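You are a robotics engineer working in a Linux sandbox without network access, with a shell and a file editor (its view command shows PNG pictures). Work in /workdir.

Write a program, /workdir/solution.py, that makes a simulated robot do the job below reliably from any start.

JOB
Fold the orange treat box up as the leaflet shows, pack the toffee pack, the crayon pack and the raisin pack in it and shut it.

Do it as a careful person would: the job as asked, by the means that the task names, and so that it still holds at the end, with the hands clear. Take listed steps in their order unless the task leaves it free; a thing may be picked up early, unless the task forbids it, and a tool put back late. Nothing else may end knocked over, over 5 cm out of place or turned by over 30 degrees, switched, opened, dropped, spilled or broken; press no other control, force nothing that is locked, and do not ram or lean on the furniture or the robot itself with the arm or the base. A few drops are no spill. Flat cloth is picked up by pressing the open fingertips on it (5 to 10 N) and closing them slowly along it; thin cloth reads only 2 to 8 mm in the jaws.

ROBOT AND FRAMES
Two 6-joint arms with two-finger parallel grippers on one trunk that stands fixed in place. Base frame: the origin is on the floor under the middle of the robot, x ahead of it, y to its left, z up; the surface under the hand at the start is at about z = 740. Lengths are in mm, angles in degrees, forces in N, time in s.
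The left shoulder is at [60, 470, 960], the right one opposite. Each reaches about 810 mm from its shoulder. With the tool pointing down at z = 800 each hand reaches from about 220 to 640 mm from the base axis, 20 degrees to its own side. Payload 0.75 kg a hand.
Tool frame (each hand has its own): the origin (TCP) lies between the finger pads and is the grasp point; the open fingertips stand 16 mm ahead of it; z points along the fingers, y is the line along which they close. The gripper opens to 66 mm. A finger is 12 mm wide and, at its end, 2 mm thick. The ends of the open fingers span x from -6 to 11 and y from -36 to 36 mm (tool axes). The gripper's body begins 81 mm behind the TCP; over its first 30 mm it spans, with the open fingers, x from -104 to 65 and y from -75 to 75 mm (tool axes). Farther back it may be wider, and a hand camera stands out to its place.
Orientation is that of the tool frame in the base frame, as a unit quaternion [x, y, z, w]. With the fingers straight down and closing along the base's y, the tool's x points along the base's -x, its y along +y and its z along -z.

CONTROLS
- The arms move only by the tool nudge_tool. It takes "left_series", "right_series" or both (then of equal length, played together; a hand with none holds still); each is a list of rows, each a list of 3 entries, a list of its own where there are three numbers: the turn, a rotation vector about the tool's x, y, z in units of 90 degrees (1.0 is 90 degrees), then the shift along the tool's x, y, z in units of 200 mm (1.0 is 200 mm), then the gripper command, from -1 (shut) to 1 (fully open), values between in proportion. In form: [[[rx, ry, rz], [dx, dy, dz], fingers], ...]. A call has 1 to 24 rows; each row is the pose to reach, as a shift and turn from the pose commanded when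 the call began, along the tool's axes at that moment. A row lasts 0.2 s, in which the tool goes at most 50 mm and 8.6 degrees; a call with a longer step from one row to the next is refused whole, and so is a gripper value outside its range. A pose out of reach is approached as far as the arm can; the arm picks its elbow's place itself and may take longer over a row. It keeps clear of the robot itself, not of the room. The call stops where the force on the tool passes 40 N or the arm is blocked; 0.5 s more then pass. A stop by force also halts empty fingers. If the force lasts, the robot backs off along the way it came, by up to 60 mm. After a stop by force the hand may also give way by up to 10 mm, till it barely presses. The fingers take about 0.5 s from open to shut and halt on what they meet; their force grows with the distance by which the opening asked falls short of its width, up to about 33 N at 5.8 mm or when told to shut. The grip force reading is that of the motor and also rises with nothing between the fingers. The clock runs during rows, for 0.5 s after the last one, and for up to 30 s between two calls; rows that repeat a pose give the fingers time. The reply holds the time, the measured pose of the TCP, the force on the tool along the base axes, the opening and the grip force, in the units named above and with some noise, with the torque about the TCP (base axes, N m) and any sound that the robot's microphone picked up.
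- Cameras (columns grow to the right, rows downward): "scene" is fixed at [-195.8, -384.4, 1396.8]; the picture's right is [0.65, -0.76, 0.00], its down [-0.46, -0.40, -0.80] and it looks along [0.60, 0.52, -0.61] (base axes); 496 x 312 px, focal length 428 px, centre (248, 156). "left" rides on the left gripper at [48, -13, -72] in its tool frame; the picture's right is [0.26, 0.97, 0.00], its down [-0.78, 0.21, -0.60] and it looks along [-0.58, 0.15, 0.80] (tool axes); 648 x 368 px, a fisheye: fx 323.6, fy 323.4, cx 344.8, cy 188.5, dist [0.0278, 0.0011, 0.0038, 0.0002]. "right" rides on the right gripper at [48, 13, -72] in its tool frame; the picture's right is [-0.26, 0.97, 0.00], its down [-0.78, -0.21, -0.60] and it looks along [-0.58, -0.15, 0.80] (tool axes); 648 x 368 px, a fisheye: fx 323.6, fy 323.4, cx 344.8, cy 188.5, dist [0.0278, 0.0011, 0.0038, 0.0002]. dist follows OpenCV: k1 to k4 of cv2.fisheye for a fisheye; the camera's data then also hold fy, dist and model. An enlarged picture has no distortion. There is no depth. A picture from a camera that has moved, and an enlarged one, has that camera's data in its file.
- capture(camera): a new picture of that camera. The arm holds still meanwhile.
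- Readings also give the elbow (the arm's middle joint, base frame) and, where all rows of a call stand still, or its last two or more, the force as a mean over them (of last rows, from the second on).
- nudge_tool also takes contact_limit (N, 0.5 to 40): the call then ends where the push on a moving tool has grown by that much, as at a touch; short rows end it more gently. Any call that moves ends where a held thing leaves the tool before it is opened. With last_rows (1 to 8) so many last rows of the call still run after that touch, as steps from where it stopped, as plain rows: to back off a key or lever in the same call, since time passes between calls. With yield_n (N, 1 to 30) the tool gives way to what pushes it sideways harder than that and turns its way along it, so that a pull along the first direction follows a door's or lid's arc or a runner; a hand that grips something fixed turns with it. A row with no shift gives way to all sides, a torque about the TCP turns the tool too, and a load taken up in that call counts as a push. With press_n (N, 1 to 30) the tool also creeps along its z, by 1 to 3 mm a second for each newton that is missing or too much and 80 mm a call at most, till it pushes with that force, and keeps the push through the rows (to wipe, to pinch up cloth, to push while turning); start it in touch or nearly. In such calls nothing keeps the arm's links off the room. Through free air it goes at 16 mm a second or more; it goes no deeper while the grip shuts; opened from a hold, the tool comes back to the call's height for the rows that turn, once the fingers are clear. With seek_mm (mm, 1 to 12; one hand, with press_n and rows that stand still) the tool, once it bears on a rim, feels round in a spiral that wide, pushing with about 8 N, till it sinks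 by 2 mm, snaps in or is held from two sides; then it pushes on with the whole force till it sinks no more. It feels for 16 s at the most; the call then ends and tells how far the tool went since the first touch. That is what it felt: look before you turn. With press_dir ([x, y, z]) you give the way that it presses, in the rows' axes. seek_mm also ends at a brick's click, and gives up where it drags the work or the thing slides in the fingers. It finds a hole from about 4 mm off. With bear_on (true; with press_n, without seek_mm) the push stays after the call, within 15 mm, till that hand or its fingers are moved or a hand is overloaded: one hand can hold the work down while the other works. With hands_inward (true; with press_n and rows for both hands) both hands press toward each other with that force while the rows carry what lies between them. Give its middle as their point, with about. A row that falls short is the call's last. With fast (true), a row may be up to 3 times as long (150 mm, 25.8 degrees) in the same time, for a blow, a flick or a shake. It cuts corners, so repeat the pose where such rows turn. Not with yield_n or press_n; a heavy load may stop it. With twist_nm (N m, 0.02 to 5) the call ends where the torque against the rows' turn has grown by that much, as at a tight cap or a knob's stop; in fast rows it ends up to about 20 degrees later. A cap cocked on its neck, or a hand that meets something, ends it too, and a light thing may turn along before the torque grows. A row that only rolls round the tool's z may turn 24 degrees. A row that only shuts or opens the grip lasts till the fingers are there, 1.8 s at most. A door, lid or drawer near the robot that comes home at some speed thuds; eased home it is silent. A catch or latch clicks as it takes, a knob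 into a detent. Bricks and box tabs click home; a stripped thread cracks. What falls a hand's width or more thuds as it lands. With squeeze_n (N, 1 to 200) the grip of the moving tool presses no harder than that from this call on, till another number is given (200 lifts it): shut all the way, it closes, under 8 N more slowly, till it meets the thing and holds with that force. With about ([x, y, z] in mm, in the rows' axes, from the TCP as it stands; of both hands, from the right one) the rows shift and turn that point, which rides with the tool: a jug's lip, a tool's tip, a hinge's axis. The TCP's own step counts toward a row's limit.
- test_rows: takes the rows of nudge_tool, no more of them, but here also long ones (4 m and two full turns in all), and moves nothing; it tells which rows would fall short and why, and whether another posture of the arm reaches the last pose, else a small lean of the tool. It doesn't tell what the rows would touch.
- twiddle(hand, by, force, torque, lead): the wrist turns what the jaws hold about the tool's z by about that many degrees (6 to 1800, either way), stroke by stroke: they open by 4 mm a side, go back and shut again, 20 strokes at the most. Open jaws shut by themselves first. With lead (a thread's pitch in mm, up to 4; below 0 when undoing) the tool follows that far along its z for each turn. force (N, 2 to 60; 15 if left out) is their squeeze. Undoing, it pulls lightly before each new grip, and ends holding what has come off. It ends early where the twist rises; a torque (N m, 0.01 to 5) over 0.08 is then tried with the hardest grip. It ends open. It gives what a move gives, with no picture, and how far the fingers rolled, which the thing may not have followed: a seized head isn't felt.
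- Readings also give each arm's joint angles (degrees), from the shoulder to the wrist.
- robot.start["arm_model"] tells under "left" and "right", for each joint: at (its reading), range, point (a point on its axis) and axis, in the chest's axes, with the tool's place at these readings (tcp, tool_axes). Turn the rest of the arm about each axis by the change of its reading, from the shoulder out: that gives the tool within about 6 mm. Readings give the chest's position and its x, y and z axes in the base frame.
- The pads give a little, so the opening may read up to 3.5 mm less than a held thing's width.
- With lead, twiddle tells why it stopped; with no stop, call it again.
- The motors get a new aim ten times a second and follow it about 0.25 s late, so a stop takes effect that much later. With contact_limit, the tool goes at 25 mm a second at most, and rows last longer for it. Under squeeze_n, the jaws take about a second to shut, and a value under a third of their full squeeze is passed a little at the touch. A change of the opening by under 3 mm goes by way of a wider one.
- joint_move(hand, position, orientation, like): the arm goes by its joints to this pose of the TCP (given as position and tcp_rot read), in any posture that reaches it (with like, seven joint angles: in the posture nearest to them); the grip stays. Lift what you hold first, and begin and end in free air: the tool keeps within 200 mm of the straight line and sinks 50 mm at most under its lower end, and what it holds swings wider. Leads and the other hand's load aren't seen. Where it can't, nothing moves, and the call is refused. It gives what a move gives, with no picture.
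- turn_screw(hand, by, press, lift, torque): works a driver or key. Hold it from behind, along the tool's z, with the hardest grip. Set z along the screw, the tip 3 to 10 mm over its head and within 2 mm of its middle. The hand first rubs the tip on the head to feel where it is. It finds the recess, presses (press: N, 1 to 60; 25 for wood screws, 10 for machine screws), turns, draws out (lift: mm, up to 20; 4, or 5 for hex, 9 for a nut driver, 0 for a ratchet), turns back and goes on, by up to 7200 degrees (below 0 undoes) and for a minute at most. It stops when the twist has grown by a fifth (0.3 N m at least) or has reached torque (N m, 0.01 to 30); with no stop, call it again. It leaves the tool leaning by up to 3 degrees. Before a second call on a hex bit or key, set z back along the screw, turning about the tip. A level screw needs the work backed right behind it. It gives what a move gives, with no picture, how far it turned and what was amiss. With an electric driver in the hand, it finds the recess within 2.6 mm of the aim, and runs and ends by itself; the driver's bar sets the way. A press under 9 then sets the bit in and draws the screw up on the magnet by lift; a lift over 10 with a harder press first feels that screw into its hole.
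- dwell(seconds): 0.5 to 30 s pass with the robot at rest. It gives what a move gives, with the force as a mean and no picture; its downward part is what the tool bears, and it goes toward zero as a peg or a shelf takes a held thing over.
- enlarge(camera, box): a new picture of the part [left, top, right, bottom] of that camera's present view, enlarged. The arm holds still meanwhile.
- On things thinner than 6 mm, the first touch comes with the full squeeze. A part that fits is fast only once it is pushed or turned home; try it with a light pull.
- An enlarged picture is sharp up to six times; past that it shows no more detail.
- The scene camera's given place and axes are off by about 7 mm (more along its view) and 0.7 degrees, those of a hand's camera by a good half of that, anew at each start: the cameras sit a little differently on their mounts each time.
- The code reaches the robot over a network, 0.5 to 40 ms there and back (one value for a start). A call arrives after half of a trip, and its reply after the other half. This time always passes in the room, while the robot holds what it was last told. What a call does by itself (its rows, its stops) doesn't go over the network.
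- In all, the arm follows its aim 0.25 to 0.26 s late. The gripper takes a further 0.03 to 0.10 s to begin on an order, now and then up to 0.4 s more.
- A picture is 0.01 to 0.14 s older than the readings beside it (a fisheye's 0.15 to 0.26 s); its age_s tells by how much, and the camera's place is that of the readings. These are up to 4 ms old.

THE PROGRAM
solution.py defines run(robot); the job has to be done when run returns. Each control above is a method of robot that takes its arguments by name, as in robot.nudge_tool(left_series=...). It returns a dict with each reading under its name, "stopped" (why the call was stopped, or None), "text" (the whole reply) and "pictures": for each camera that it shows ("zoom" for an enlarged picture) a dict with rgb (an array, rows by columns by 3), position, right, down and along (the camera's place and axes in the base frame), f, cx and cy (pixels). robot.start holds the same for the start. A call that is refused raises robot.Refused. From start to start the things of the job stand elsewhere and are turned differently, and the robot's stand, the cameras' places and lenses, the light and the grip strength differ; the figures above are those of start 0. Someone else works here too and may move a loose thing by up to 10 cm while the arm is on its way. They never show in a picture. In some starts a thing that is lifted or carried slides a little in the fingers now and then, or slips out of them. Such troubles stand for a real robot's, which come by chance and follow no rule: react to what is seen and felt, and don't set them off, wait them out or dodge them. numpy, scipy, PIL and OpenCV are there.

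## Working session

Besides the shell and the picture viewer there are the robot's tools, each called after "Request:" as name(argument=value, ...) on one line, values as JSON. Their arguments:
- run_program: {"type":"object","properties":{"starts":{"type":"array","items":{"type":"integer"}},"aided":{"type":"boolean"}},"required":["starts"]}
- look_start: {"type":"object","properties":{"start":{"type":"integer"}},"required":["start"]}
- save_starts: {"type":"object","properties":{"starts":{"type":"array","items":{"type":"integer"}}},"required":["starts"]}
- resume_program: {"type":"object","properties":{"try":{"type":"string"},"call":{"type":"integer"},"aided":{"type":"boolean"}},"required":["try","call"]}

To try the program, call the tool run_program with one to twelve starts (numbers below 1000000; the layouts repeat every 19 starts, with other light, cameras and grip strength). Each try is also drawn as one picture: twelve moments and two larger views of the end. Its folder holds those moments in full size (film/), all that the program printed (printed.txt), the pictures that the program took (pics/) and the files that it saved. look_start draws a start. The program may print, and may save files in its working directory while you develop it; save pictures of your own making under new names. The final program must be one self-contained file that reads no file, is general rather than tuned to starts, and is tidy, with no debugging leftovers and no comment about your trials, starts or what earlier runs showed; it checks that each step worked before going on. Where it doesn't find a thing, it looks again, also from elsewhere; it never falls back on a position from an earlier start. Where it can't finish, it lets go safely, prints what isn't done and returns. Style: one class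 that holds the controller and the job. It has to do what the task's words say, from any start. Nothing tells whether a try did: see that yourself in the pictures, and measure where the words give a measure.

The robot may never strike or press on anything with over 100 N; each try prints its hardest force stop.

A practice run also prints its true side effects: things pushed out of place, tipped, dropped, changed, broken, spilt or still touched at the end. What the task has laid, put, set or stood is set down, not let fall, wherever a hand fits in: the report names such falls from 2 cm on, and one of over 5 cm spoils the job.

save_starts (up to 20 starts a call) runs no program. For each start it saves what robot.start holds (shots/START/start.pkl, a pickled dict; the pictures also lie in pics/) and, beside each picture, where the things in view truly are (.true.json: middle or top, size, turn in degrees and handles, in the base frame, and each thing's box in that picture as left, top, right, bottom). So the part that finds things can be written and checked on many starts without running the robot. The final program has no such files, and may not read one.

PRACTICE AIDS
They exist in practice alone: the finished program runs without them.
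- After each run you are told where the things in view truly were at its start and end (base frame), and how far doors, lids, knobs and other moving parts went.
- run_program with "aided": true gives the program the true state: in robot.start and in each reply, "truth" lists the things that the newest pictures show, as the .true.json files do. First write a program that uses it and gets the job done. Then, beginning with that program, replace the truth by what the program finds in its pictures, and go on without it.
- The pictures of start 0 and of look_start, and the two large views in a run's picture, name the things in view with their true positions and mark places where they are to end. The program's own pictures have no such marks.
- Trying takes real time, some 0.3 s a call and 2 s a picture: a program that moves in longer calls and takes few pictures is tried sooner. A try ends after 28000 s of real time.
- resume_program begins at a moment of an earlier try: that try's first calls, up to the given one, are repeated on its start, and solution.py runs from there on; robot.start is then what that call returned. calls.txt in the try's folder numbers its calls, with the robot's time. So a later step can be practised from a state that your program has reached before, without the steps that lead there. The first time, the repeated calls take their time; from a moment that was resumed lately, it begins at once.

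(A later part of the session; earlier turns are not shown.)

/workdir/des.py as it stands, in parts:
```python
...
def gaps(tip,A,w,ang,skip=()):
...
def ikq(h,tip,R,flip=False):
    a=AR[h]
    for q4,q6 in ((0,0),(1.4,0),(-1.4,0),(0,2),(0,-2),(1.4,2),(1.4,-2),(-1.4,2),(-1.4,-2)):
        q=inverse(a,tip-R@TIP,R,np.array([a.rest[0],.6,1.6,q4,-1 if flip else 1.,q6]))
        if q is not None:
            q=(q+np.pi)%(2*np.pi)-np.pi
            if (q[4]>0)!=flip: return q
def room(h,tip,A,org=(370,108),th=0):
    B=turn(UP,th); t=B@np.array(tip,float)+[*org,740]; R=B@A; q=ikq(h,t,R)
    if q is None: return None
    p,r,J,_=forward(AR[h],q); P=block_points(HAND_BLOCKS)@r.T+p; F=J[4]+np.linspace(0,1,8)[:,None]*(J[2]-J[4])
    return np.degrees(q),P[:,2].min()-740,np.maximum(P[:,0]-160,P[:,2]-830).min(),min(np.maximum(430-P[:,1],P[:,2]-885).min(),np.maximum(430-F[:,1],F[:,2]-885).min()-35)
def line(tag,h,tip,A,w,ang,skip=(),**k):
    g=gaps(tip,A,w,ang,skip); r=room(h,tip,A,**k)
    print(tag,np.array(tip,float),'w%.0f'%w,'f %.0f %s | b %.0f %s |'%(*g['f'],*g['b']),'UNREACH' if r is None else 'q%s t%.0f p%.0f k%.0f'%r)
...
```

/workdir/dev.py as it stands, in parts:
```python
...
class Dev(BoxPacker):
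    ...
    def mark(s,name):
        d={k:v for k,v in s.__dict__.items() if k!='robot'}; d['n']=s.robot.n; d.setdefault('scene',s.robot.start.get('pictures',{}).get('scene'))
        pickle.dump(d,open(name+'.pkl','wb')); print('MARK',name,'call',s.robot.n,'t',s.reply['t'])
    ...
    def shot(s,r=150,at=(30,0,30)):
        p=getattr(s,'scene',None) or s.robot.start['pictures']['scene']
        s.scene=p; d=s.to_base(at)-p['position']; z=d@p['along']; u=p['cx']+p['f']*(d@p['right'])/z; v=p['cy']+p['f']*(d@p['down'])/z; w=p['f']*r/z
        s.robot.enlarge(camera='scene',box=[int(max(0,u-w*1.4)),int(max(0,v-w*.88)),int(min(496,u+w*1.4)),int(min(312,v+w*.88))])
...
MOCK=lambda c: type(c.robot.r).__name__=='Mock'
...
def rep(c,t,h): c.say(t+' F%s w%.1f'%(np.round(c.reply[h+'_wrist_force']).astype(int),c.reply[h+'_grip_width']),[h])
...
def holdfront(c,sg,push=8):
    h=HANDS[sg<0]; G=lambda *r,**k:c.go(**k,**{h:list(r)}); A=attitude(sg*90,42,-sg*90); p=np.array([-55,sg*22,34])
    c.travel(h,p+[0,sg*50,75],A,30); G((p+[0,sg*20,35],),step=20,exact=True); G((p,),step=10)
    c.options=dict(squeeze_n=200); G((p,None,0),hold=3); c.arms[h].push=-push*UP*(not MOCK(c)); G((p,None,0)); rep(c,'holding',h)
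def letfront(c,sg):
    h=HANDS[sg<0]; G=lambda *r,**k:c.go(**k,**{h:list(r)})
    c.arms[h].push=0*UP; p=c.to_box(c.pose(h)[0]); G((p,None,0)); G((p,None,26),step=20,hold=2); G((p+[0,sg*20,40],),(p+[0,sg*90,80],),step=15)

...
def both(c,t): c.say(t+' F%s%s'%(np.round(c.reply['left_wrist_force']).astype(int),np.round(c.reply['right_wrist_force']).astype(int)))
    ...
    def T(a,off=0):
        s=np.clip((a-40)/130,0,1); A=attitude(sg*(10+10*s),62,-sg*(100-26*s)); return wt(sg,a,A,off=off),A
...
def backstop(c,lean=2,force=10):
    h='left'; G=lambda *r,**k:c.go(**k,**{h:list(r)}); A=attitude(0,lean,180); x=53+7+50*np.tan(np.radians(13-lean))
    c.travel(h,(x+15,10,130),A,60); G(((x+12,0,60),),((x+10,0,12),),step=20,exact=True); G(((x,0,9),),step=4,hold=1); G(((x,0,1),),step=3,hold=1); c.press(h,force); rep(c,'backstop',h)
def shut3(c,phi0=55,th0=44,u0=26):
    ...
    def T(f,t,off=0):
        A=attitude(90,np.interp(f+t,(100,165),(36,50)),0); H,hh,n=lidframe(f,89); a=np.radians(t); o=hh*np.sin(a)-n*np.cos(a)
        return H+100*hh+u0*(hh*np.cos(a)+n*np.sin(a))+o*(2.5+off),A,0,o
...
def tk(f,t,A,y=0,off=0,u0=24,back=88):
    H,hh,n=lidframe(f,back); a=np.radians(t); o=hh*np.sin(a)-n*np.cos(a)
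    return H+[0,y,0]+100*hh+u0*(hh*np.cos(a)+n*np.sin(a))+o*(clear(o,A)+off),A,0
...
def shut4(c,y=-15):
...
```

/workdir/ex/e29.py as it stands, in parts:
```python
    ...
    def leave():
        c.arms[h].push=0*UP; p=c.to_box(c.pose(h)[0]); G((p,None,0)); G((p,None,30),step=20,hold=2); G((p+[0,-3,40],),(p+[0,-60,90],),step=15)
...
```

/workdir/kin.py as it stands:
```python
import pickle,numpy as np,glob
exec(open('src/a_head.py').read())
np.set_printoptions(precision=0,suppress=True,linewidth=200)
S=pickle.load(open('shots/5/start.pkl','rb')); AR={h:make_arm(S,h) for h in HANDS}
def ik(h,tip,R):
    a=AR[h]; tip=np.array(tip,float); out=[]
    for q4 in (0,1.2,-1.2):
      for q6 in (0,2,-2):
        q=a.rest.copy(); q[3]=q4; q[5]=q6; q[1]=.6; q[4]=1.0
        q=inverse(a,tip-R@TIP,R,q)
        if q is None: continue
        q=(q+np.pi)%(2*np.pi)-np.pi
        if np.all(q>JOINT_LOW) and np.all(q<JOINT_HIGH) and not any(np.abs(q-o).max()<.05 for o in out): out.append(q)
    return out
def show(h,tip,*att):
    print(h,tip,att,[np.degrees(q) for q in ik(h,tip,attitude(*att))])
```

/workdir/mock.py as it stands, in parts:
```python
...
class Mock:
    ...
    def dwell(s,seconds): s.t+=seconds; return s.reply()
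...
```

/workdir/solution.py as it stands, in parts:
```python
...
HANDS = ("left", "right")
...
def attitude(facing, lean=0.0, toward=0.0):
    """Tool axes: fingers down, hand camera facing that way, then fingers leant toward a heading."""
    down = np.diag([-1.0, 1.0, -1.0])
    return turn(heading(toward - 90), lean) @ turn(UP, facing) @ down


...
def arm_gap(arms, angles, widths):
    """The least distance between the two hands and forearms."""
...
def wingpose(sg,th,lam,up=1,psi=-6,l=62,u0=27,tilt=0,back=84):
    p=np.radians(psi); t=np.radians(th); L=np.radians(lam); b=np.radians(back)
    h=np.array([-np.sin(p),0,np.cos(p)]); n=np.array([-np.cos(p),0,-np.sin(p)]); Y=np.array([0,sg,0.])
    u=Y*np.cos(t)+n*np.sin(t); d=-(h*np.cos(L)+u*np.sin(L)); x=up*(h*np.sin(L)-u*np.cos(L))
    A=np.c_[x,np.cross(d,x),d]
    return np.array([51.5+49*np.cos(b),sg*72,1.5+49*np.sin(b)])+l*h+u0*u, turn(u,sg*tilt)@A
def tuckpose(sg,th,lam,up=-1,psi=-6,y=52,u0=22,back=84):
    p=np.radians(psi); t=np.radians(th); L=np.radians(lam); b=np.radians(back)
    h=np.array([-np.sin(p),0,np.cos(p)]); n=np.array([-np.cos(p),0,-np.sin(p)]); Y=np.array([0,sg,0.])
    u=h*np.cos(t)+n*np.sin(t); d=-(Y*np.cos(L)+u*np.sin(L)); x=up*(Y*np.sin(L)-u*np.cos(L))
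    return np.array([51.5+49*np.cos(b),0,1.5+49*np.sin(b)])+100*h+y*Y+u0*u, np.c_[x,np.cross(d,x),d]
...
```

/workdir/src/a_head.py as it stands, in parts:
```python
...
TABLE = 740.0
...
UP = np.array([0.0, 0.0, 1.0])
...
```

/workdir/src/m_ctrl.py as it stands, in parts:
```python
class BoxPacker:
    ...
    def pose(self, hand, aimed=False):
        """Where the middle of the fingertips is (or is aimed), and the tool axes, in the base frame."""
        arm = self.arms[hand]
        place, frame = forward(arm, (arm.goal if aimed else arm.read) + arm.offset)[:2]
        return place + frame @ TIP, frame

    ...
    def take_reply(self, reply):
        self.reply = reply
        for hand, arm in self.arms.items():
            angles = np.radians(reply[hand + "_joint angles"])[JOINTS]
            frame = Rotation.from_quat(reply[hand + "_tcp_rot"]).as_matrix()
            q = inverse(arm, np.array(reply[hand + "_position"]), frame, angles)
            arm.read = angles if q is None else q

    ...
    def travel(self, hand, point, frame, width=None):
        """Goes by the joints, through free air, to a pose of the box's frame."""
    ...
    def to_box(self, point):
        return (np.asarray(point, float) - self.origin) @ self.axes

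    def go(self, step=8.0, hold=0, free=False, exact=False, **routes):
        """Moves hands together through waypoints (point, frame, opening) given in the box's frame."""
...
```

```bash
cd /workdir; cat > sh <<'E'
#!/bin/bash
cut -c1-235 $(/workdir/last)/printed.txt | sed 's/ [lr][fb]e=89//g; s/ [lr]o=[89][09]//g; s/ lt=80//; s/ li=9[89]//; s/ rt=87//; s/ ri=92//' | tail -${1:-40}
E
chmod +x sh; cat last; ./sh 42 | head -30
```

```text
#!/bin/bash
ls -d /workdir/runs/* | tail -1
322 phi 56 F[-2  4  7][ 1 -1  1] L[-12.4  70.8  60.8] e[-2.6  1.1 -1.8] R[-12.  -70.4  62. ] e[-1.5  0.2  0.5] box[ 4. -2.  6.] 4 t3 lw=91 rw=94 B~87 F~87 LID~146
MARK down call 322 t 566.9
327 on tuck F[-1  1  4][4 1 6] L[-13.3  70.   59.2] e[-3.5  0.4 -3.4] R[-48.3 -25.5 119.7] e[ 3.7 -0.5  3. ] box[0. 1. 1.] 2 t0 F=87 B=88 LID=59 TK=8 lw=94 rw=87
328 open F[ 0 -6 -5][2 1 6] L[-9.8 70.  60.8] e[ 0.  -1.  -1.8] R[-49.6 -25.5 118.2] e[ 2.4 -0.5  1.4] box[-2.  1.  3.] -3 t1 F=87 B=88 LID=57 TK=19 lw=88 rw=87
329 off F[-1  0 -1][0 1 0] L[-39.5 170.3 127.4] e[ 0.4 -0.7  4.9] R[-58.3 -23.8 105.2] e[-4.   1.2 -2. ] box[-22.  62.   1.] -4 t0 LID=33 TK=14 lt=81 lw=80 rw=80 B~89 F~87
330 turned F[-3  3 -1][-1 -1  1] L[ 40.4 180.1 141.4] e[0.4 0.1 1.4] R[-54.6 -27.8  99. ] e[-0.9 -2.8 -5.2] box[-22.  62.   1.] -4 t0 F=87 LID=33 TK=14 lt=81 lw=80 rw=80 B~89
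MARK handed call 330 t 585.3
338 backstop F[ 2 -4 16] w60.5 L[68.9  2.8  1.5] e[ 0.1  0.2 -0.1] box[-9. -0.  1.] -2 t0 B=89 LID=34 TK=14 rw=80 F~87
MARK stop call 338 t 595.7
339 55 55 F[ 2 -5 15][-1 -6  1] L[77.7  6.   1.4] e[ 0.   0.4 -0.1] R[-50.1 -20.6  91.1] e[  3.6  -5.6 -10.5] box[-5. 52.  1.] -15 t0 F=87 B=89 LID=33 TK=15 rw=80
340 55 68 F[ 2 -4 15][-1 -2  1] L[77.7  6.   1.4] e[ 0.   0.4 -0.1] R[-40.6 -24.8  83.1] e[ 10.9  -9.8 -13.2] box[-1. 52.  1.] -13 t0 F=87 B=89 LID=33 TK=15 rw=80
341 55 80 F[ 3 -4 15][1 1 0] L[77.8  6.   1.4] e[ 0.1  0.3 -0.1] R[-23.  -31.2  81. ] e[ 25.5 -16.2 -11. ] box[ 6. 50.  1.] -8 t0 F=87 B=89 LID=32 TK=15 rw=79
342 56 94 F[ 4 -5 13][-9  0  3] L[78.3  6.3  1.4] e[ 0.7  0.7 -0.2] R[-12.8 -37.3  79.6] e[ 32.3 -22.3  -7. ] box[-7. 43.  1.] 10 t0 F=87 B=89 LID=34 TK=15 rw=90
343 58 108 F[ 9 -2 15][-18  -3   2] L[83.4 11.7  1. ] e[ 5.7  6.1 -0.5] R[  2.1 -38.2  81.4] e[ 43.5 -23.2   0.6] box[-18.  33.   2.] 30 t1 F=87 B=89 LID=34 TK=18 lw=80 rw=102
344 63 110 F[10  0 14][-17  -4   4] L[86.7 15.2  1.3] e[ 9.1  9.5 -0.2] R[  6.3 -37.8  82.3] e[ 49.4 -22.8   9.9] box[-17.  34.   3.] 31 t2 F=87 B=89 LID=34 TK=23 lw=80 rw=101
345 69 108 F[ 8 -1 14][-13  -5   7] L[86.9 15.3  1.3] e[ 9.2  9.7 -0.3] R[  7.8 -36.4  78.2] e[ 53.6 -21.4  15.7] box[-12.  35.   1.] 30 t0 F=87 B=89 LID=35 TK=26 lw=80 rw=100
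346 77 106 F[ 8  1 14][-12  -7   6] L[86.9 15.1  1.3] e[ 9.2  9.5 -0.3] R[ 10.3 -31.5  70.8] e[ 57.9 -16.5  21.9] box[-8. 38.  1.] 26 t0 F=87 B=89 LID=37 TK=34 lw=81 rw=100
MARK entered call 346 t 609.6
   ! 347 right hand out of reach, approached as far as the arm can: row 2 (row 2: the arm would meet the robot's body; short by 5.0 mm and 0.0 degrees)
Traceback (most recent call last):
  File "solution.py", line 909, in run
    backstop(c); tb(); c.mark('stop'); shut4(c); c.shot(110,(0,0,50))
                                       ~~~~~^^^
  File "solution.py", line 896, in shut4
    G(T(75,104,6),(T(75,104,14)[0]+[0,0,30],attitude(90,35,0)),step=6,hold=2); both(c,'let go')
    ~^^^^^^^^^^^^^^^^^^^^^^^^^^^^^^^^^^^^^^^^^^^^^^^^^^^^^^^^^^^^^^^^^^^^^^^^
```

```bash
cd /workdir
cat > /tmp/r.py <<'E'
exec(open('/workdir/des.py').read())
import runpy; G=runpy.run_path('/workdir/solution.py'); wingpose=G['wingpose']; tuckpose=G['tuckpose']
ang={'back':84,'front':88,'lid':0,'tuck':0}
for s in HANDS: ang.update({s+' outer':90,s+' top':85,s+' inner':95,s+' back ear':90,s+' front ear':90,s+' wing':0})
org=(380,30)
def hq(sg):
    A=attitude(sg*90,42,-sg*90); return ikq(HANDS[sg<0],np.array([-55+org[0],sg*22+org[1],774.]),A)
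for sg in (1,-1):
  h=HANDS[sg<0]; o=HANDS[sg>0]
  for th in (0,40,80,110,130,150):
    for lam in ((15,) if th<50 else (20,30,40)):
        p,A=wingpose(sg,th,lam,-1,l=66,u0=30); a=dict(ang); a[h+' wing']=th
        g=gaps(p,A,3,a,(h+' wing',)); r=room(h,p,A,org=org)
        print(sg,th,lam,'f %.0f %s b %.0f %s'%(*g['f'],*g['b']), 'UNR' if r is None else 'q%s gap %.0f'%(r[0].round(),arm_gap(AR,{h:np.radians(r[0]),o:hq(-sg)},{h:3,o:3})))
E
python3 /tmp/r.py
```

```text
1 0 15 f 20 lid@25 b 44 tuck:rail q[ 35.  34.  78.  17.  65. -61.] gap 142
1 40 15 f 20 lid@25 b 42 tuck:rail q[ 41.  28.  87.   8.  55. -12.] gap 117
1 80 20 f 23 lid@21 b 43 tuck:rail q[ 49.  28.  87. -10.  54.  44.] gap 79
1 80 30 f 21 lid@-22 b 57 tuck:rail q[ 52.  25.  96. -22.  43.  56.] gap 74
1 80 40 f 21 lid@-21 b 70 tuck:d405 q[ 55.  23. 103. -41.  36.  75.] gap 69
1 110 20 f 9 tuck@66 b 17 tuck:rail q[ 52.  36.  73. -15.  69.  77.] gap 65
1 110 30 f 17 lid@-17 b 27 tuck:rail q[ 56.  35.  77. -27.  66.  86.] gap 53
1 110 40 f 17 lid@-17 b 39 tuck:rail q[ 60.  35.  81. -38.  65.  96.] gap 43
1 130 20 f -1 tuck@69 b 4 tuck:rail q[ 53.  44.  59. -15.  82.  95.] gap 50
1 130 30 f 6 tuck@52 b 5 tuck:rail q[ 57.  45.  59. -25.  83. 100.] gap 33
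1 130 40 f 12 tuck@21 b 7 tuck:rail q[ 60.  47.  59. -34.  85. 105.] gap 18
1 150 20 f -10 tuck@73 b -0 tuck:rail q[ 52.  54.  40. -14.  96. 111.] gap 50
1 150 30 f -6 tuck@63 b -7 tuck:rail q[ 55.  60.  31. -23. 104. 111.] gap 34
1 150 40 f -2 tuck@59 b -15 tuck:rail UNR
-1 0 15 f 20 lid@25 b 44 tuck:rail q[ 40.  42.  64.  16.  70. -54.] gap 142
-1 40 15 f 20 lid@25 b 42 tuck:rail q[46. 36. 73.  6. 60. -6.] gap 117
-1 80 20 f 23 lid@21 b 43 tuck:rail q[ 53.  37.  72. -10.  61.  48.] gap 79
-1 80 30 f 21 lid@-22 b 57 tuck:rail q[ 56.  33.  81. -22.  50.  58.] gap 74
-1 80 40 f 21 lid@-21 b 70 tuck:d405 q[ 59.  31.  89. -38.  42.  74.] gap 69
-1 110 20 f 9 tuck@66 b 17 tuck:rail q[ 56.  47.  52. -15.  79.  78.] gap 65
-1 110 30 f 17 lid@-13 b 27 tuck:rail q[ 60.  46.  57. -25.  75.  85.] gap 53
-1 110 40 f 16 lid@-17 b 39 tuck:rail q[ 63.  46.  61. -36.  74.  93.] gap 43
-1 130 20 f -1 tuck@69 b 4 tuck:rail q[ 56.  62.  25. -15.  98.  94.] gap 50
-1 130 30 f 6 tuck@52 b 5 tuck:rail q[ 60.  65.  22. -25. 101.  95.] gap 33
-1 130 40 f 12 lid@13 b 7 tuck:rail q[ 63.  70.  14. -35. 105.  95.] gap 18
-1 150 20 f -10 tuck@71 b -0 tuck:rail UNR
-1 150 30 f -6 tuck@62 b -7 tuck:rail UNR
-1 150 40 f -2 tuck@59 b -15 tuck:rail UNR
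```

```bash
cd /workdir; cat > /tmp/r.py <<'E'
exec(open('/workdir/des.py').read())
import runpy; G=runpy.run_path('/workdir/solution.py'); wingpose=G['wingpose']; tuckpose=G['tuckpose']
for sg in (1,-1):
  h=HANDS[sg<0]
  for org in ((380,30),(380,60),(380,0),(380,-30),(360,-30),(360,0),(360,50)):
    o=''
    for th,lam,l in ((140,25,62),(150,25,62),(150,32,56),(150,20,56)):
        p,A=wingpose(sg,th,lam,-1,l=l,u0=30); r=room(h,p,A,org=org); o+=' | '+('UNR' if r is None else str(r[0][[1,2,4]].round()))
    print(sg,org,o)
ang={'back':84,'front':88,'lid':0,'tuck':0}
for s in HANDS: ang.update({s+' outer':90,s+' top':85,s+' inner':95,s+' back ear':90,s+' front ear':90,s+' wing':78})
for sg in (1,-1):
  h=HANDS[sg<0]
  for phi,th,lam in ((-6,0,30),(-6,60,18),(-6,100,18),(-6,100,10),(15,90,10),(35,80,5),(50,70,0),(62,60,0),(62,60,-8),(62,90,0)):
    p,A=tuckpose(sg,th,lam,psi=phi,y=55); a=dict(ang); a.update(tuck=th,lid=phi+6)
    if phi>20: a.update({'left wing':88,'right wing':88})
    line('%d %d %d %d'%(sg,phi,th,lam),h,p,A,3,a,('tuck',),org=(380,30))
E
python3 /tmp/r.py
```

```text
1 (380, 30)  | [50. 50. 90.] | [57. 37. 99.] | [ 62.  31. 104.] | [54. 42. 95.]
1 (380, 60)  | [44. 62. 84.] | [49. 52. 92.] | [52. 49. 95.] | [47. 56. 88.]
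1 (380, 0)  | [59. 32. 99.] | UNR | UNR | UNR
1 (380, -30)  | UNR | UNR | UNR | UNR
1 (360, -30)  | UNR | UNR | UNR | UNR
1 (360, 0)  | [55. 41. 95.] | [ 65.  21. 108.] | UNR | [ 60.  32. 100.]
1 (360, 50)  | [43. 63. 84.] | [48. 55. 92.] | [51. 51. 95.] | [46. 58. 88.]
-1 (380, 30)  | UNR | UNR | UNR | UNR
-1 (380, 60)  | UNR | UNR | UNR | UNR
-1 (380, 0)  | [59. 32. 99.] | UNR | UNR | UNR
-1 (380, -30)  | [50. 50. 90.] | [57. 37. 99.] | [ 62.  31. 104.] | [54. 42. 95.]
-1 (360, -30)  | [47. 56. 88.] | [53. 45. 96.] | [ 57.  41. 100.] | [50. 50. 92.]
-1 (360, 0)  | [55. 41. 95.] | [ 65.  21. 108.] | UNR | [ 60.  32. 100.]
-1 (360, 50)  | UNR | UNR | UNR | UNR
1 -6 0 30 [ 69.4  55.  171.6] w3 f 14 lid@-15 | b 83 lid:rail | q[26.1 30.  95.5 75.3 55.9 72. ] t123 p217 k114
1 -6 60 18 [ 49.3  55.  162.6] w3 f 7 left wing@15 | b 63 left wing:rail | q[ 29.3  29.8 117.1 123.8  58.3 -27.9] t99 p155 k92
1 -6 100 18 [ 45.1  55.  148.1] w3 f -3 left wing@29 | b 51 left wing:cam | q[ 30.6  38.2 118.5 136.5  74.  -78. ] t70 p151 k82
1 -6 100 10 [ 45.1  55.  148.1] w3 f -4 left wing@18 | b 54 left wing:cam | q[ 27.4  39.7 113.4 124.5  74.7 -72.1] t71 p183 k79
1 15 90 10 [  9.5  55.  141.1] w3 f -1 left wing@18 | b 54 left wing:cam | q[ 30.1  39.7 119.7 128.6  79.5 -88.9] t59 p142 k74
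1 35 80 5 [-20.7  55.  122.8] w3 f 1 left wing@16 | b 56 left outer:cam | q[  30.7   42.   121.1  124.6   82.4 -101.1] t43 p127 k76
1 50 70 0 [-39.   55.  103.5] w3 f 2 left wing@17 | b 56 left outer:cam | q[  30.8   44.   120.7  119.8   82.2 -106.8] t29 p117 k77
1 62 60 0 [-50.3  55.   85.5] w3 f 3 left wing@17 | b 54 left outer:cam | q[  31.8   47.   121.3  121.3   83.9 -112.1] t12 p106 k76
1 62 60 -8 [-50.3  55.   85.5] w3 f 1 left wing@19 | b 55 left outer:rail | q[  30.    45.1  117.5  111.    79.2 -105.6] t19 p117 k78
1 62 90 0 [-42.   55.   77.8] w3 f -2 left wing@17 | b 54 left outer:cam | q[  31.2   48.5  119.4  120.6   83.8 -141.7] t14 p103 k76
-1 -6 0 30 [ 69.4 -55.  171.6] w3 f 14 lid@-15 | b 83 lid:rail | q[32.7 34.7 86.9 75.1 51.6 78.4] t123 p217 k498
-1 -6 60 18 [ 49.3 -55.  162.6] w3 f 7 right wing@15 | b 63 right wing:rail | q[ 36.9  33.4 109.1 129.3  52.2 -26.8] t99 p155 k517
-1 -6 100 18 [ 45.1 -55.  148.1] w3 f -3 right wing@29 | b 51 right wing:cam | q[ 38.3  41.  110.5 143.1  67.8 -77.2] t70 p151 k517
-1 -6 100 10 [ 45.1 -55.  148.1] w3 f -4 right wing@18 | b 54 right wing:cam | q[ 35.   42.5 105.8 130.6  68.9 -70.5] t71 p183 k527
-1 15 90 10 [  9.5 -55.  141.1] w3 f -1 right wing@18 | b 54 right wing:cam | q[ 38.   42.2 111.9 135.4  73.6 -87. ] t59 p142 k527
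-1 35 80 5 [-20.7 -55.  122.8] w3 f 1 right wing@16 | b 56 right outer:cam | q[ 38.8  44.2 113.3 131.7  76.8 -98.4] t43 p127 k533
-1 50 70 0 [-39.  -55.  103.5] w3 f 2 right wing@17 | b 56 right outer:cam | q[  38.9   46.1  112.9  127.    77.  -103.4] t29 p117 k539
-1 62 60 0 [-50.3 -55.   85.5] w3 f 3 right wing@17 | b 54 right outer:cam | q[  40.1   48.8  113.5  128.6   78.7 -108.3] t12 p106 k539
-1 62 60 -8 [-50.3 -55.   85.5] w3 f 1 right wing@19 | b 55 right outer:rail | q[  37.9   47.4  109.8  117.5   74.4 -101.5] t19 p117 k540
-1 62 90 0 [-42.  -55.   77.8] w3 f -2 right wing@17 | b 54 right outer:cam | q[  39.4   50.3  111.7  127.9   78.6 -137.9] t14 p103 k539
```

```bash
cd /workdir; cat >> dev.py <<'E'
def wing2(c,sg,top=148,dwell=4):
    h=HANDS[sg<0]; G=lambda *r,**k:c.go(**k,**{h:list(r)}); T=lambda a:wingpose(sg,a,np.interp(a,(0,50,110,150),(15,15,28,25)),-1,l=62,u0=29)
    p,A=T(0); c.travel(h,p-A[:,2]*70+[0,sg*10,10],A,30); G((p-A[:,2]*45,),step=20,exact=True); G((p,),step=8,hold=1)
    G((p,None,0),hold=3); rep(c,'gripped',h)
    G(*[T(a) for a in range(5,121,5)],step=14,hold=1); rep(c,'rolled',h)
    G(*[T(a) for a in list(range(125,top,5))+[top]],step=14,hold=2); both(c,'rolled'); c.take_reply(c.robot.dwell(seconds=dwell))
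    G(*[T(a) for a in range(top-10,79,-10)],step=14); p,A=T(78); G((p,A,26),step=30,hold=2); G((p-A[:,2]*50+[0,sg*10,0],),step=15); rep(c,'off',h)
def slide(c,h,xy):
    p=c.to_box(c.pose(h,True)[0]); A=c.axes.T@c.pose(h,True)[1]; push=c.arms[h].push; c.arms[h].push=0*UP
    c.origin=np.array([*xy,TABLE]); c.axes=np.eye(3); c.go(step=8,hold=1,**{h:[(p,A)]}); c.arms[h].push=push; c.go(**{h:[(p,A)]}); rep(c,'slid',h)
def tuck2(c,leave,top=102):
    h='left'; G=lambda *r,**k:c.go(**k,**{h:list(r)}); T=lambda a:tuckpose(1,a,np.interp(a,(0,60,100),(30,18,14)),y=55)
    p,A=T(0); c.travel(h,p-A[:,2]*60+[0,0,20],A,30); G((p-A[:,2]*45,),step=20,exact=True); G((p,),step=8,hold=1)
    G((p,None,0),hold=3); rep(c,'gripped',h)
    G(*[T(a) for a in range(5,top+1,5)],step=14,hold=3); rep(c,'rolled',h)
    S=lambda f,t:tuckpose(1,t,np.interp(f,(-6,35,62),(14,5,-6)),y=55,psi=f,back=np.interp(f,(-6,20),(84,87)))
    G(S(-6,85),S(0,80),step=10); leave(); rep(c,'alone',h); c.mark('tuck'); c.arms[h].push=-3*UP*(not MOCK(c))
    for lo,hi in ((4,20),(24,40),(44,64)):
        G(*[S(f,np.interp(f,(0,62),(80,62))) for f in range(lo,hi+1,4)],step=8,hold=1); rep(c,'phi %d'%hi,h)
    c.arms[h].push=0*UP; G(*[S(f,56) for f in (58,52,46,42)],step=8,hold=1); rep(c,'back',h)
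    p,A=S(42,54); o=A[:,1]*np.sign(A[2,1]); G((p+o*6,A,16),(p+o*14,A,34),step=8,hold=2); rep(c,'open',h); G((p+o*14+[0,50,0],),(p+[0,110,50],),step=12); rep(c,'off',h)
def down(c,f0,t0,y=-15):
    h='right'; G=lambda *r,**k:c.go(**k,**{h:list(r)}); T=lambda f,t,off=0:tk(f,t,attitude(90,np.interp(f+t,(80,100),(24,36)),0),y,off,u0=22)
    p,A,_=T(f0,t0,14); c.travel(h,p+[0,-70,15],A,0); G((p,),step=15,exact=True)
    G(*[T(f,t0+4) for f in np.linspace(f0,55,6)],step=5,hold=1); both(c,'down')
E
cat > ex/e42.py <<'E'
def run(robot):
    c=Dev(robot,state='/workdir/runs/065_start5/packed.pkl'); tb=(lambda:None) if MOCK(c) else c.true_box
    c.go(step=30,right=[((-20,-220,130),)])
    holdfront(c,1); slide(c,'left',(368,-25)); tb(); wing2(c,-1); c.go(step=30,right=[((-20,-170,150),)])
    slide(c,'left',(378,38)); letfront(c,1); c.go(step=30,left=[((-20,190,150),)]); tb()
    holdfront(c,-1); tb(); wing2(c,1); tb(); c.mark('wings')
    tuck2(c,lambda:letfront(c,-1)); tb(); c.mark('swung'); c.travel('left',(40,170,120),attitude(0,10,-90),60)
    down(c,ang(c,'LID',38)-2,ang(c,'TK',48)); tb(); c.mark('handed')
    backstop(c); tb(); c.mark('stop'); shut4(c); c.shot(110,(0,0,50))
E
sed -i 's/c.travel(h,(x+15,10,130),A,60)/c.travel(h,(x+15,100,90),A,60); G(((x+15,0,75),),step=20)/' dev.py
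./b ex/e42.py; python3 mock.py 5 2>&1 | grep -v '^[0-9]' | tail -22
```

```text
MARK wings call 291 t 94.3
MARK tuck call 300 t 114.4
   ROOM call 62 table 67 platform 116 bucket -14
MARK swung call 306 t 126.4
   ROOM call 63 table 101 platform 116 bucket -8
MARK handed call 311 t 141.5
MARK stop call 317 t 149.7
MARK entered call 325 t 159.3
MARK home call 330 t 172.2
mock ok t=185 calls=87 pics=1
left [  13.    3.   23.  -41.   24. -112.] [ 58.  68. 134. 123.  94. 112.]
right [ 33.   6.  42. -61.  26. -57.] [ 79.  55. 119.  78.  97. 115.]
```

```bash
cd /workdir; sed -i 's/G((p+o\*14+\[0,50,0\],),(p+\[0,110,50\],),step=12)/G((p+o*14+[0,38,0],),(p+[0,60,80],),step=12)/' dev.py; ./b ex/e42.py; python3 mock.py 5 2>&1 | grep -v '^[0-9]' | tail -12
```

```text
MARK wings call 291 t 94.3
MARK tuck call 300 t 114.4
MARK swung call 306 t 126.2
MARK handed call 311 t 140.9
MARK stop call 317 t 149.1
MARK entered call 325 t 158.7
MARK home call 330 t 171.6
mock ok t=185 calls=87 pics=1
left [  20.    3.   23.  -41.   24. -112.] [ 58.  68. 132. 123.  94. 112.]
right [ 33.   6.  42. -61.  26. -57.] [ 79.  55. 119.  78.  97. 115.]
```

Request:
resume_program(try="065_start5", call=242, aided=true)

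```text
start 5: the program crashed; ended at 597 s after 81 calls; force stops 0; side effects: crayon pack was let fall 3 cm into its place; picture: runs/068_start5/film.png
truly, at the start (base frame, mm): orange treat box middle [399.0, 89.0, 741.0], turned -88.0 degrees; toffee pack middle [337.0, -168.0, 749.0], turned -99.0 degrees; orange treat box inside top [403.0, 89.0, 743.0], turned -88.0 degrees; crayon pack middle [540.0, -110.0, 748.0], turned -93.0 degrees; raisin pack middle [519.0, -186.0, 749.0], turned -90.0 degrees; orange treat box back wall middle [475.0, 91.0, 741.0], turned to -0.0 degrees (shut 90.0, open 0.0); orange treat box front wall middle [323.0, 86.0, 741.0], turned to 0.0 degrees (shut 90.0, open 0.0); orange treat box left outer wall middle [395.0, 197.0, 741.0], turned to -0.0 degrees (shut 90.0, open 0.0); orange treat box left back ear middle [470.0, 193.0, 741.0], turned to 0.0 degrees (shut 90.0, open 0.0); orange treat box left front ear middle [321.0, 188.0, 741.0], turned to -0.0 degrees (shut 90.0, open 0.0); orange treat box left wall top middle [394.0, 224.0, 741.0], turned to -0.0 degrees (shut 90.0, open 0.0); orange treat box right outer wall middle [403.0, -19.0, 741.0], turned to -0.0 degrees (shut 90.0, open 0.0); orange treat box left inner wall middle [393.0, 251.0, 741.0], turned to 0.0 degrees (shut 90.0, open 0.0); orange treat box right back ear middle [477.0, -11.0, 741.0], turned to 0.0 degrees (shut 90.0, open 0.0); orange treat box right front ear middle [328.0, -16.0, 741.0], turned to -0.0 degrees (shut 90.0, open 0.0); orange treat box lid middle [549.0, 94.0, 741.0], turned to -0.0 degrees (shut 90.0, open 0.0)
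truly, at the end (base frame, mm): orange treat box middle [360.0, 30.0, 742.0], turned -96.0 degrees; toffee pack middle [372.0, 72.0, 752.0], turned -98.0 degrees; orange treat box inside top [364.0, 30.0, 743.0], turned -96.0 degrees; crayon pack middle [538.0, -112.0, 748.0], turned -97.0 degrees; raisin pack middle [359.0, -19.0, 752.0], turned -98.0 degrees; orange treat box lid middle [398.0, 26.0, 839.0], turned to 13.2 degrees (shut 90.0, open 0.0); orange treat box tuck flap middle [366.0, 29.0, 895.0], turned to 51.5 degrees (shut 90.0, open 0.0); orange treat box back wall middle [411.0, 24.0, 766.0], turned to 91.6 degrees (shut 90.0, open 0.0); orange treat box front wall middle [308.0, 36.0, 766.0], turned to 87.9 degrees (shut 90.0, open 0.0); orange treat box right lid wing middle [373.0, -48.0, 836.0], turned to 75.9 degrees (shut 90.0, open 0.0); orange treat box left lid wing middle [389.0, 101.0, 835.0], turned to 84.6 degrees (shut 90.0, open 0.0); orange treat box right wall top middle [352.0, -50.0, 790.0], turned to 95.0 degrees (shut 90.0, open 0.0); orange treat box right front ear middle [322.0, -46.0, 765.0], turned to 89.4 degrees (shut 90.0, open 0.0); orange treat box right back ear middle [380.0, -53.0, 764.0], turned to 89.4 degrees (shut 90.0, open 0.0); orange treat box right inner wall middle [352.0, -46.0, 766.0], turned to 84.1 degrees (shut 90.0, open 0.0); orange treat box left wall top middle [369.0, 110.0, 791.0], turned to 80.1 degrees (shut 90.0, open 0.0)
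truly, parts that move: orange treat box back wall turns from 90 (shut) to 0 (open) degrees: -0 at the start, -0 to 91.6 on the way, 91.6 at the end; orange treat box front wall turns from 90 (shut) to 0 (open) degrees: 0 at the start, 0 to 88.6 on the way, 87.9 at the end; orange treat box left outer wall turns from 90 (shut) to 0 (open) degrees: -0 at the start, -0 to 89.5 on the way, 89.5 at the end; orange treat box left back ear turns from 90 (shut) to 0 (open) degrees: 0 at the start, 0 to 0 on the way, 0 at the end; orange treat box left front ear turns from 90 (shut) to 0 (open) degrees: -0 at the start, -0 to 89.4 on the way, 89.4 at the end; orange treat box left wall top turns from 90 (shut) to 0 (open) degrees: -0 at the start, -0 to 80.1 on the way, 80.1 at the end; orange treat box right outer wall turns from 90 (shut) to 0 (open) degrees: -0 at the start, -0 to 89.4 on the way, 89.4 at the end; orange treat box left inner wall turns from 90 (shut) to 0 (open) degrees: 0 at the start, 0 to 99 on the way, 99 at the end
0 F[1 1 6] w1.9 L[ -1.  53. 144.] e[ 1.1 -2.   1.3] box[-3.  0.  1.] -5 t0 LID=15 TK=78 rfe=89 lo=90 lt=80 li=99 ro=89 rt=87 ri=92 lw=85 rw=78 F~88
308 phi 40 F[ 1 -3 12] w1.9 L[-27.5  53.1 126.7] e[ 3.6 -1.9  6.6] box[-7. -5.  2.] -10 t1 LID=32 TK=75 lfe=89 rfe=89 lo=90 lt=80 li=99 ro=89 rt=96 lw=85 rw=78 F~87
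309 phi 64 F[ 4  8 32] w2.2 L[-29.2  52.4 117.9] e[24.4 -2.6 36.5] box[-14.  -4.   2.] -10 t0 LID=32 TK=96 lfe=89 rfe=89 lo=90 lt=80 li=99 ro=89 rt=97 lw=85 rw=77 F~88
310 back F[ 1 -2  0] w1.9 L[-35.9  50.5 131.4] e[-1.3 -4.5  9.7] box[-13.  -6.   2.] -5 t0 LID=31 TK=67 lfe=89 rfe=89 lo=90 lt=80 li=99 ro=89 rt=95 lw=85 rw=77 F~88
311 open F[ 2 -2 -3] w33.9 L[-36.9  52.7 140. ] e[-0.7 -2.3  3.6] box[-10.  -6.   2.] -6 t0 LID=15 TK=52 lfe=89 rfe=89 lt=80 li=99 ro=89 rt=95 ri=84 lw=85 rw=77 F~88
312 off F[ 2 -1 -3] w33.9 L[-34.5 114.1 206.7] e[ 0.2 -0.9  4.3] box[-10.  -6.   2.] -6 t0 F=88 LID=15 TK=52 rfe=89 rbe=89 lt=80 ro=89 rt=95 ri=84 lw=85 rw=77 B~92
MARK swung call 312 t 572.6
321 down F[-1  1  0][0 0 2] L[ 43.2 167.8 121.9] e[ 3.2 -2.2  1.9] R[-48.4 -13.2 105.3] e[1.6 1.8 3.3] box[-4.  1.  2.] -1 t0 F=88 LID=13 TK=52 lfe=89 rfe=89 lt=80 ro=89 rt=95 ri=84 lw=85 rw=76
MARK handed call 321 t 593.5
Traceback (most recent call last):
  File "solution.py", line 934, in run
    backstop(c); tb(); c.mark('stop'); shut4(c); c.shot(110,(0,0,50))
    ~~~~~~~~^^^
  File "solution.py", line 854, in backstop
    c.travel(h,(x+15,100,90),A,60); G(((x+15,0,75),),step=20); G(((x+12,0,60),),((x+10,0,12),),step=20,exact=True); G(((x,0,9),),step=4,hold=1); G(((x,0,1),),step=3,hold=1); c.press(h,force); rep(c,'backstop',h)
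                                                               ~^^^^^^^^^^^^^^^^^^^^^^^^^^^^^^^^^^^^^^^^^^^^^^^^^^
  File "solution.py", line 853, in <lambda>
    h='left'; G=lambda *r,**k:c.go(**k,**{h:list(r)}); A=attitude(0,lean,180); x=53+7+50*np.tan(np.radians(13-lean))
                              ~~~~^^^^^^^^^^^^^^^^^^^
  File "solution.py", line 375, in go
    paths[hand] = self.plan(hand, poses, step)
                  ~~~~~~~~~^^^^^^^^^^^^^^^^^^^
  File "solution.py", line 309, in plan
    raise GiveUp("the %s hand cannot reach %s" % (hand, np.round(to_tip)))
<run_path>.GiveUp: the left hand cannot reach [439.  22. 752.]
```

```bash
cd /workdir; ./sh 60
```

```text
251 holding F[ 2 -4  5] w2.2 L[-56.4  24.6  32.8] e[-1.4  2.6 -1.2] box[-3.  2.  1.] -1 t0 F=88 B=84
253 slid F[ 3 -5  4] w2.2 L[-55.8  23.3  32.6] e[-0.8  1.3 -1.4] box[-4.  2.  2.] 0 t0 F=89 B=84 LID~84
259 gripped F[5 4 1] w1.9 R[  62.6 -100.7  112.6] e[-0.5  0.3  0.7] box[0. 1. 2.] 0 t1 F=88 B=84
261 rolled F[-5 -4 -1] w1.9 R[ 33.8 -52.9 112.9] e[-4.4  4.6 -1.6] box[0. 3. 2.] 0 t0 F=88 LID=4 rw=120 B~84
262 rolled F[1 0 6][-4 -7  1] L[-52.9  23.7  32.6] e[-1.9  3.7 -1.4] R[ 47.6 -45.4 113.8] e[-0.2  2.   0.3] box[-1.  1.  1.] -1 t0 F=88 B=83 TK=-20 rw=145
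266 off F[ 2  4 -2] w25.6 R[ 23.6 -90.3 169.1] e[1.3 1.5 6. ] box[-1.  2.  2.] -1 t0 F=88 B=83 TK=-8 rw=84 LID~83
269 slid F[ 1 -5 14] w2.2 L[-52.2  22.3  32.4] e[-1.2  2.3 -1.6] box[1. 0. 2.] -1 t0 F=88 B=83
281 holding F[3 5 4] w2.6 R[-55.7 -24.6  34.4] e[-0.7 -2.6  0.4] box[-4. -3.  2.] 1 t0 F=88 B=83 rw=84 LID~83
288 gripped F[ 1 -2  0] w1.9 L[ 62.5 100.5 112.1] e[-0.6 -0.5  0.2] box[ 0. -1.  2.] 0 t0 F=88 B=83 TK=-8
290 rolled F[-4  6  0] w1.9 L[ 35.2  55.6 113.9] e[-2.9 -1.9 -0.6] box[ 1. -2.  2.] 0 t0 F=88 LID=4 TK=-8 lw=120 B~84
291 rolled F[-4  8  0][0 0 3] L[ 49.   46.9 114.7] e[ 1.2 -0.6  1.2] R[-51.3 -23.8  34.4] e[ 0.  -5.8  0.4] box[ 1. -2.  1.] 1 t0 F=88 B=83 TK=-24 lw=146
295 off F[ 2 -2 -1] w25.9 L[ 20.4  91.2 163.2] e[-1.9 -0.6  0.1] box[ 0. -2.  1.] 1 t0 F=88 B=83 TK=-11 lw=85 rw=84 LID~82
MARK wings call 295 t 537.8
301 gripped F[ 1 -2 -1] w1.9 L[ 68.7  54.3 171.5] e[-0.6 -0.7 -0.1] box[0. 0. 2.] 0 t0 F=88 B=83 TK=-3 lw=85
302 rolled F[-4 -2  2] w1.9 L[ 42.2  51.2 149.1] e[-2.9 -3.8  0.9] box[ 1. -2.  2.] -2 t0 F=88 B=83 LID=3 TK=95 lw=85
306 alone F[ 2 -2  0] w1.9 L[ 34.7  53.2 156. ] e[ 0.3 -1.8  1.9] box[ 1. -0.  2.] -1 t1 LID=5 TK=79 lw=85 rw=78 F~87
MARK tuck call 306 t 560.5
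307 phi 20 F[1 1 6] w1.9 L[ -1.  53. 144.] e[ 1.1 -2.   1.3] box[-3.  0.  1.] -5 t0 LID=15 TK=78 lw=85 rw=78 F~88
308 phi 40 F[ 1 -3 12] w1.9 L[-27.5  53.1 126.7] e[ 3.6 -1.9  6.6] box[-7. -5.  2.] -10 t1 LID=32 TK=75 rt=96 lw=85 rw=78 F~87
309 phi 64 F[ 4  8 32] w2.2 L[-29.2  52.4 117.9] e[24.4 -2.6 36.5] box[-14.  -4.   2.] -10 t0 LID=32 TK=96 rt=97 lw=85 rw=77 F~88
310 back F[ 1 -2  0] w1.9 L[-35.9  50.5 131.4] e[-1.3 -4.5  9.7] box[-13.  -6.   2.] -5 t0 LID=31 TK=67 rt=95 lw=85 rw=77 F~88
311 open F[ 2 -2 -3] w33.9 L[-36.9  52.7 140. ] e[-0.7 -2.3  3.6] box[-10.  -6.   2.] -6 t0 LID=15 TK=52 rt=95 ri=84 lw=85 rw=77 F~88
312 off F[ 2 -1 -3] w33.9 L[-34.5 114.1 206.7] e[ 0.2 -0.9  4.3] box[-10.  -6.   2.] -6 t0 F=88 LID=15 TK=52 rt=95 ri=84 lw=85 rw=77 B~92
MARK swung call 312 t 572.6
321 down F[-1  1  0][0 0 2] L[ 43.2 167.8 121.9] e[ 3.2 -2.2  1.9] R[-48.4 -13.2 105.3] e[1.6 1.8 3.3] box[-4.  1.  2.] -1 t0 F=88 LID=13 TK=52 rt=95 ri=84 lw=85 rw=76
MARK handed call 321 t 593.5
Traceback (most recent call last):
  File "solution.py", line 934, in run
    backstop(c); tb(); c.mark('stop'); shut4(c); c.shot(110,(0,0,50))
    ~~~~~~~~^^^
  File "solution.py", line 854, in backstop
    c.travel(h,(x+15,100,90),A,60); G(((x+15,0,75),),step=20); G(((x+12,0,60),),((x+10,0,12),),step=20,exact=True); G(((x,0,9),),step=4,hold=1); G(((x,0,1),),step=3,hold=1); c.press(h,force); rep(c,'backstop',h)
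                                                               ~^^^^^^^^^^^^^^^^^^^^^^^^^^^^^^^^^^^^^^^^^^^^^^^^^^
  File "solution.py", line 853, in <lambda>
    h='left'; G=lambda *r,**k:c.go(**k,**{h:list(r)}); A=attitude(0,lean,180); x=53+7+50*np.tan(np.radians(13-lean))
                              ~~~~^^^^^^^^^^^^^^^^^^^
  File "solution.py", line 375, in go
    paths[hand] = self.plan(hand, poses, step)
                  ~~~~~~~~~^^^^^^^^^^^^^^^^^^^
  File "solution.py", line 309, in plan
    raise GiveUp("the %s hand cannot reach %s" % (hand, np.round(to_tip)))
<run_path>.GiveUp: the left hand cannot reach [439.  22. 752.]
```

```bash
cd /workdir; ls; ls src ex | head -80; wc -l src/* dev.py lib.py vis0.py t.py mock.py kin.py des.py; cat b
```

```text
__pycache__
b
core0.py
core1.py
des.py
dev.py
ex
geo.py
kin.py
kin0.py
last
lib.py
mock.py
mont.py
pics
plot.py
pnp5.pkl
pnp6.pkl
runs
sh
shots
solution.py
src
start0
t.py
t2.py
t3.py
v
vis0.py
ex:
e1.py
e10.py
e11.py
e12.py
e13.py
e14.py
e15.py
e16.py
e17.py
e18.py
e19.py
e2.py
e20.py
e21.py
e22.py
e23.py
e24.py
e25.py
e26.py
e27.py
e28.py
e29.py
e3.py
e30.py
e31.py
e32.py
e33.py
e34.py
e35.py
e36.py
e37.py
e38.py
e39.py
e4.py
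e40.py
e41.py
e42.py
e5.py
e6.py
e7.py
e8.py
e9.py

src:
a_head.py
b_box.py
m_ctrl.py
  140 src/a_head.py
   54 src/b_box.py
  184 src/m_ctrl.py
  547 dev.py
   27 lib.py
   48 vis0.py
   45 t.py
   54 mock.py
   16 kin.py
   71 des.py
 1186 total
#!/bin/bash
cd /workdir; cat src/*.py dev.py $1 > solution.py; python3 -m py_compile solution.py
```

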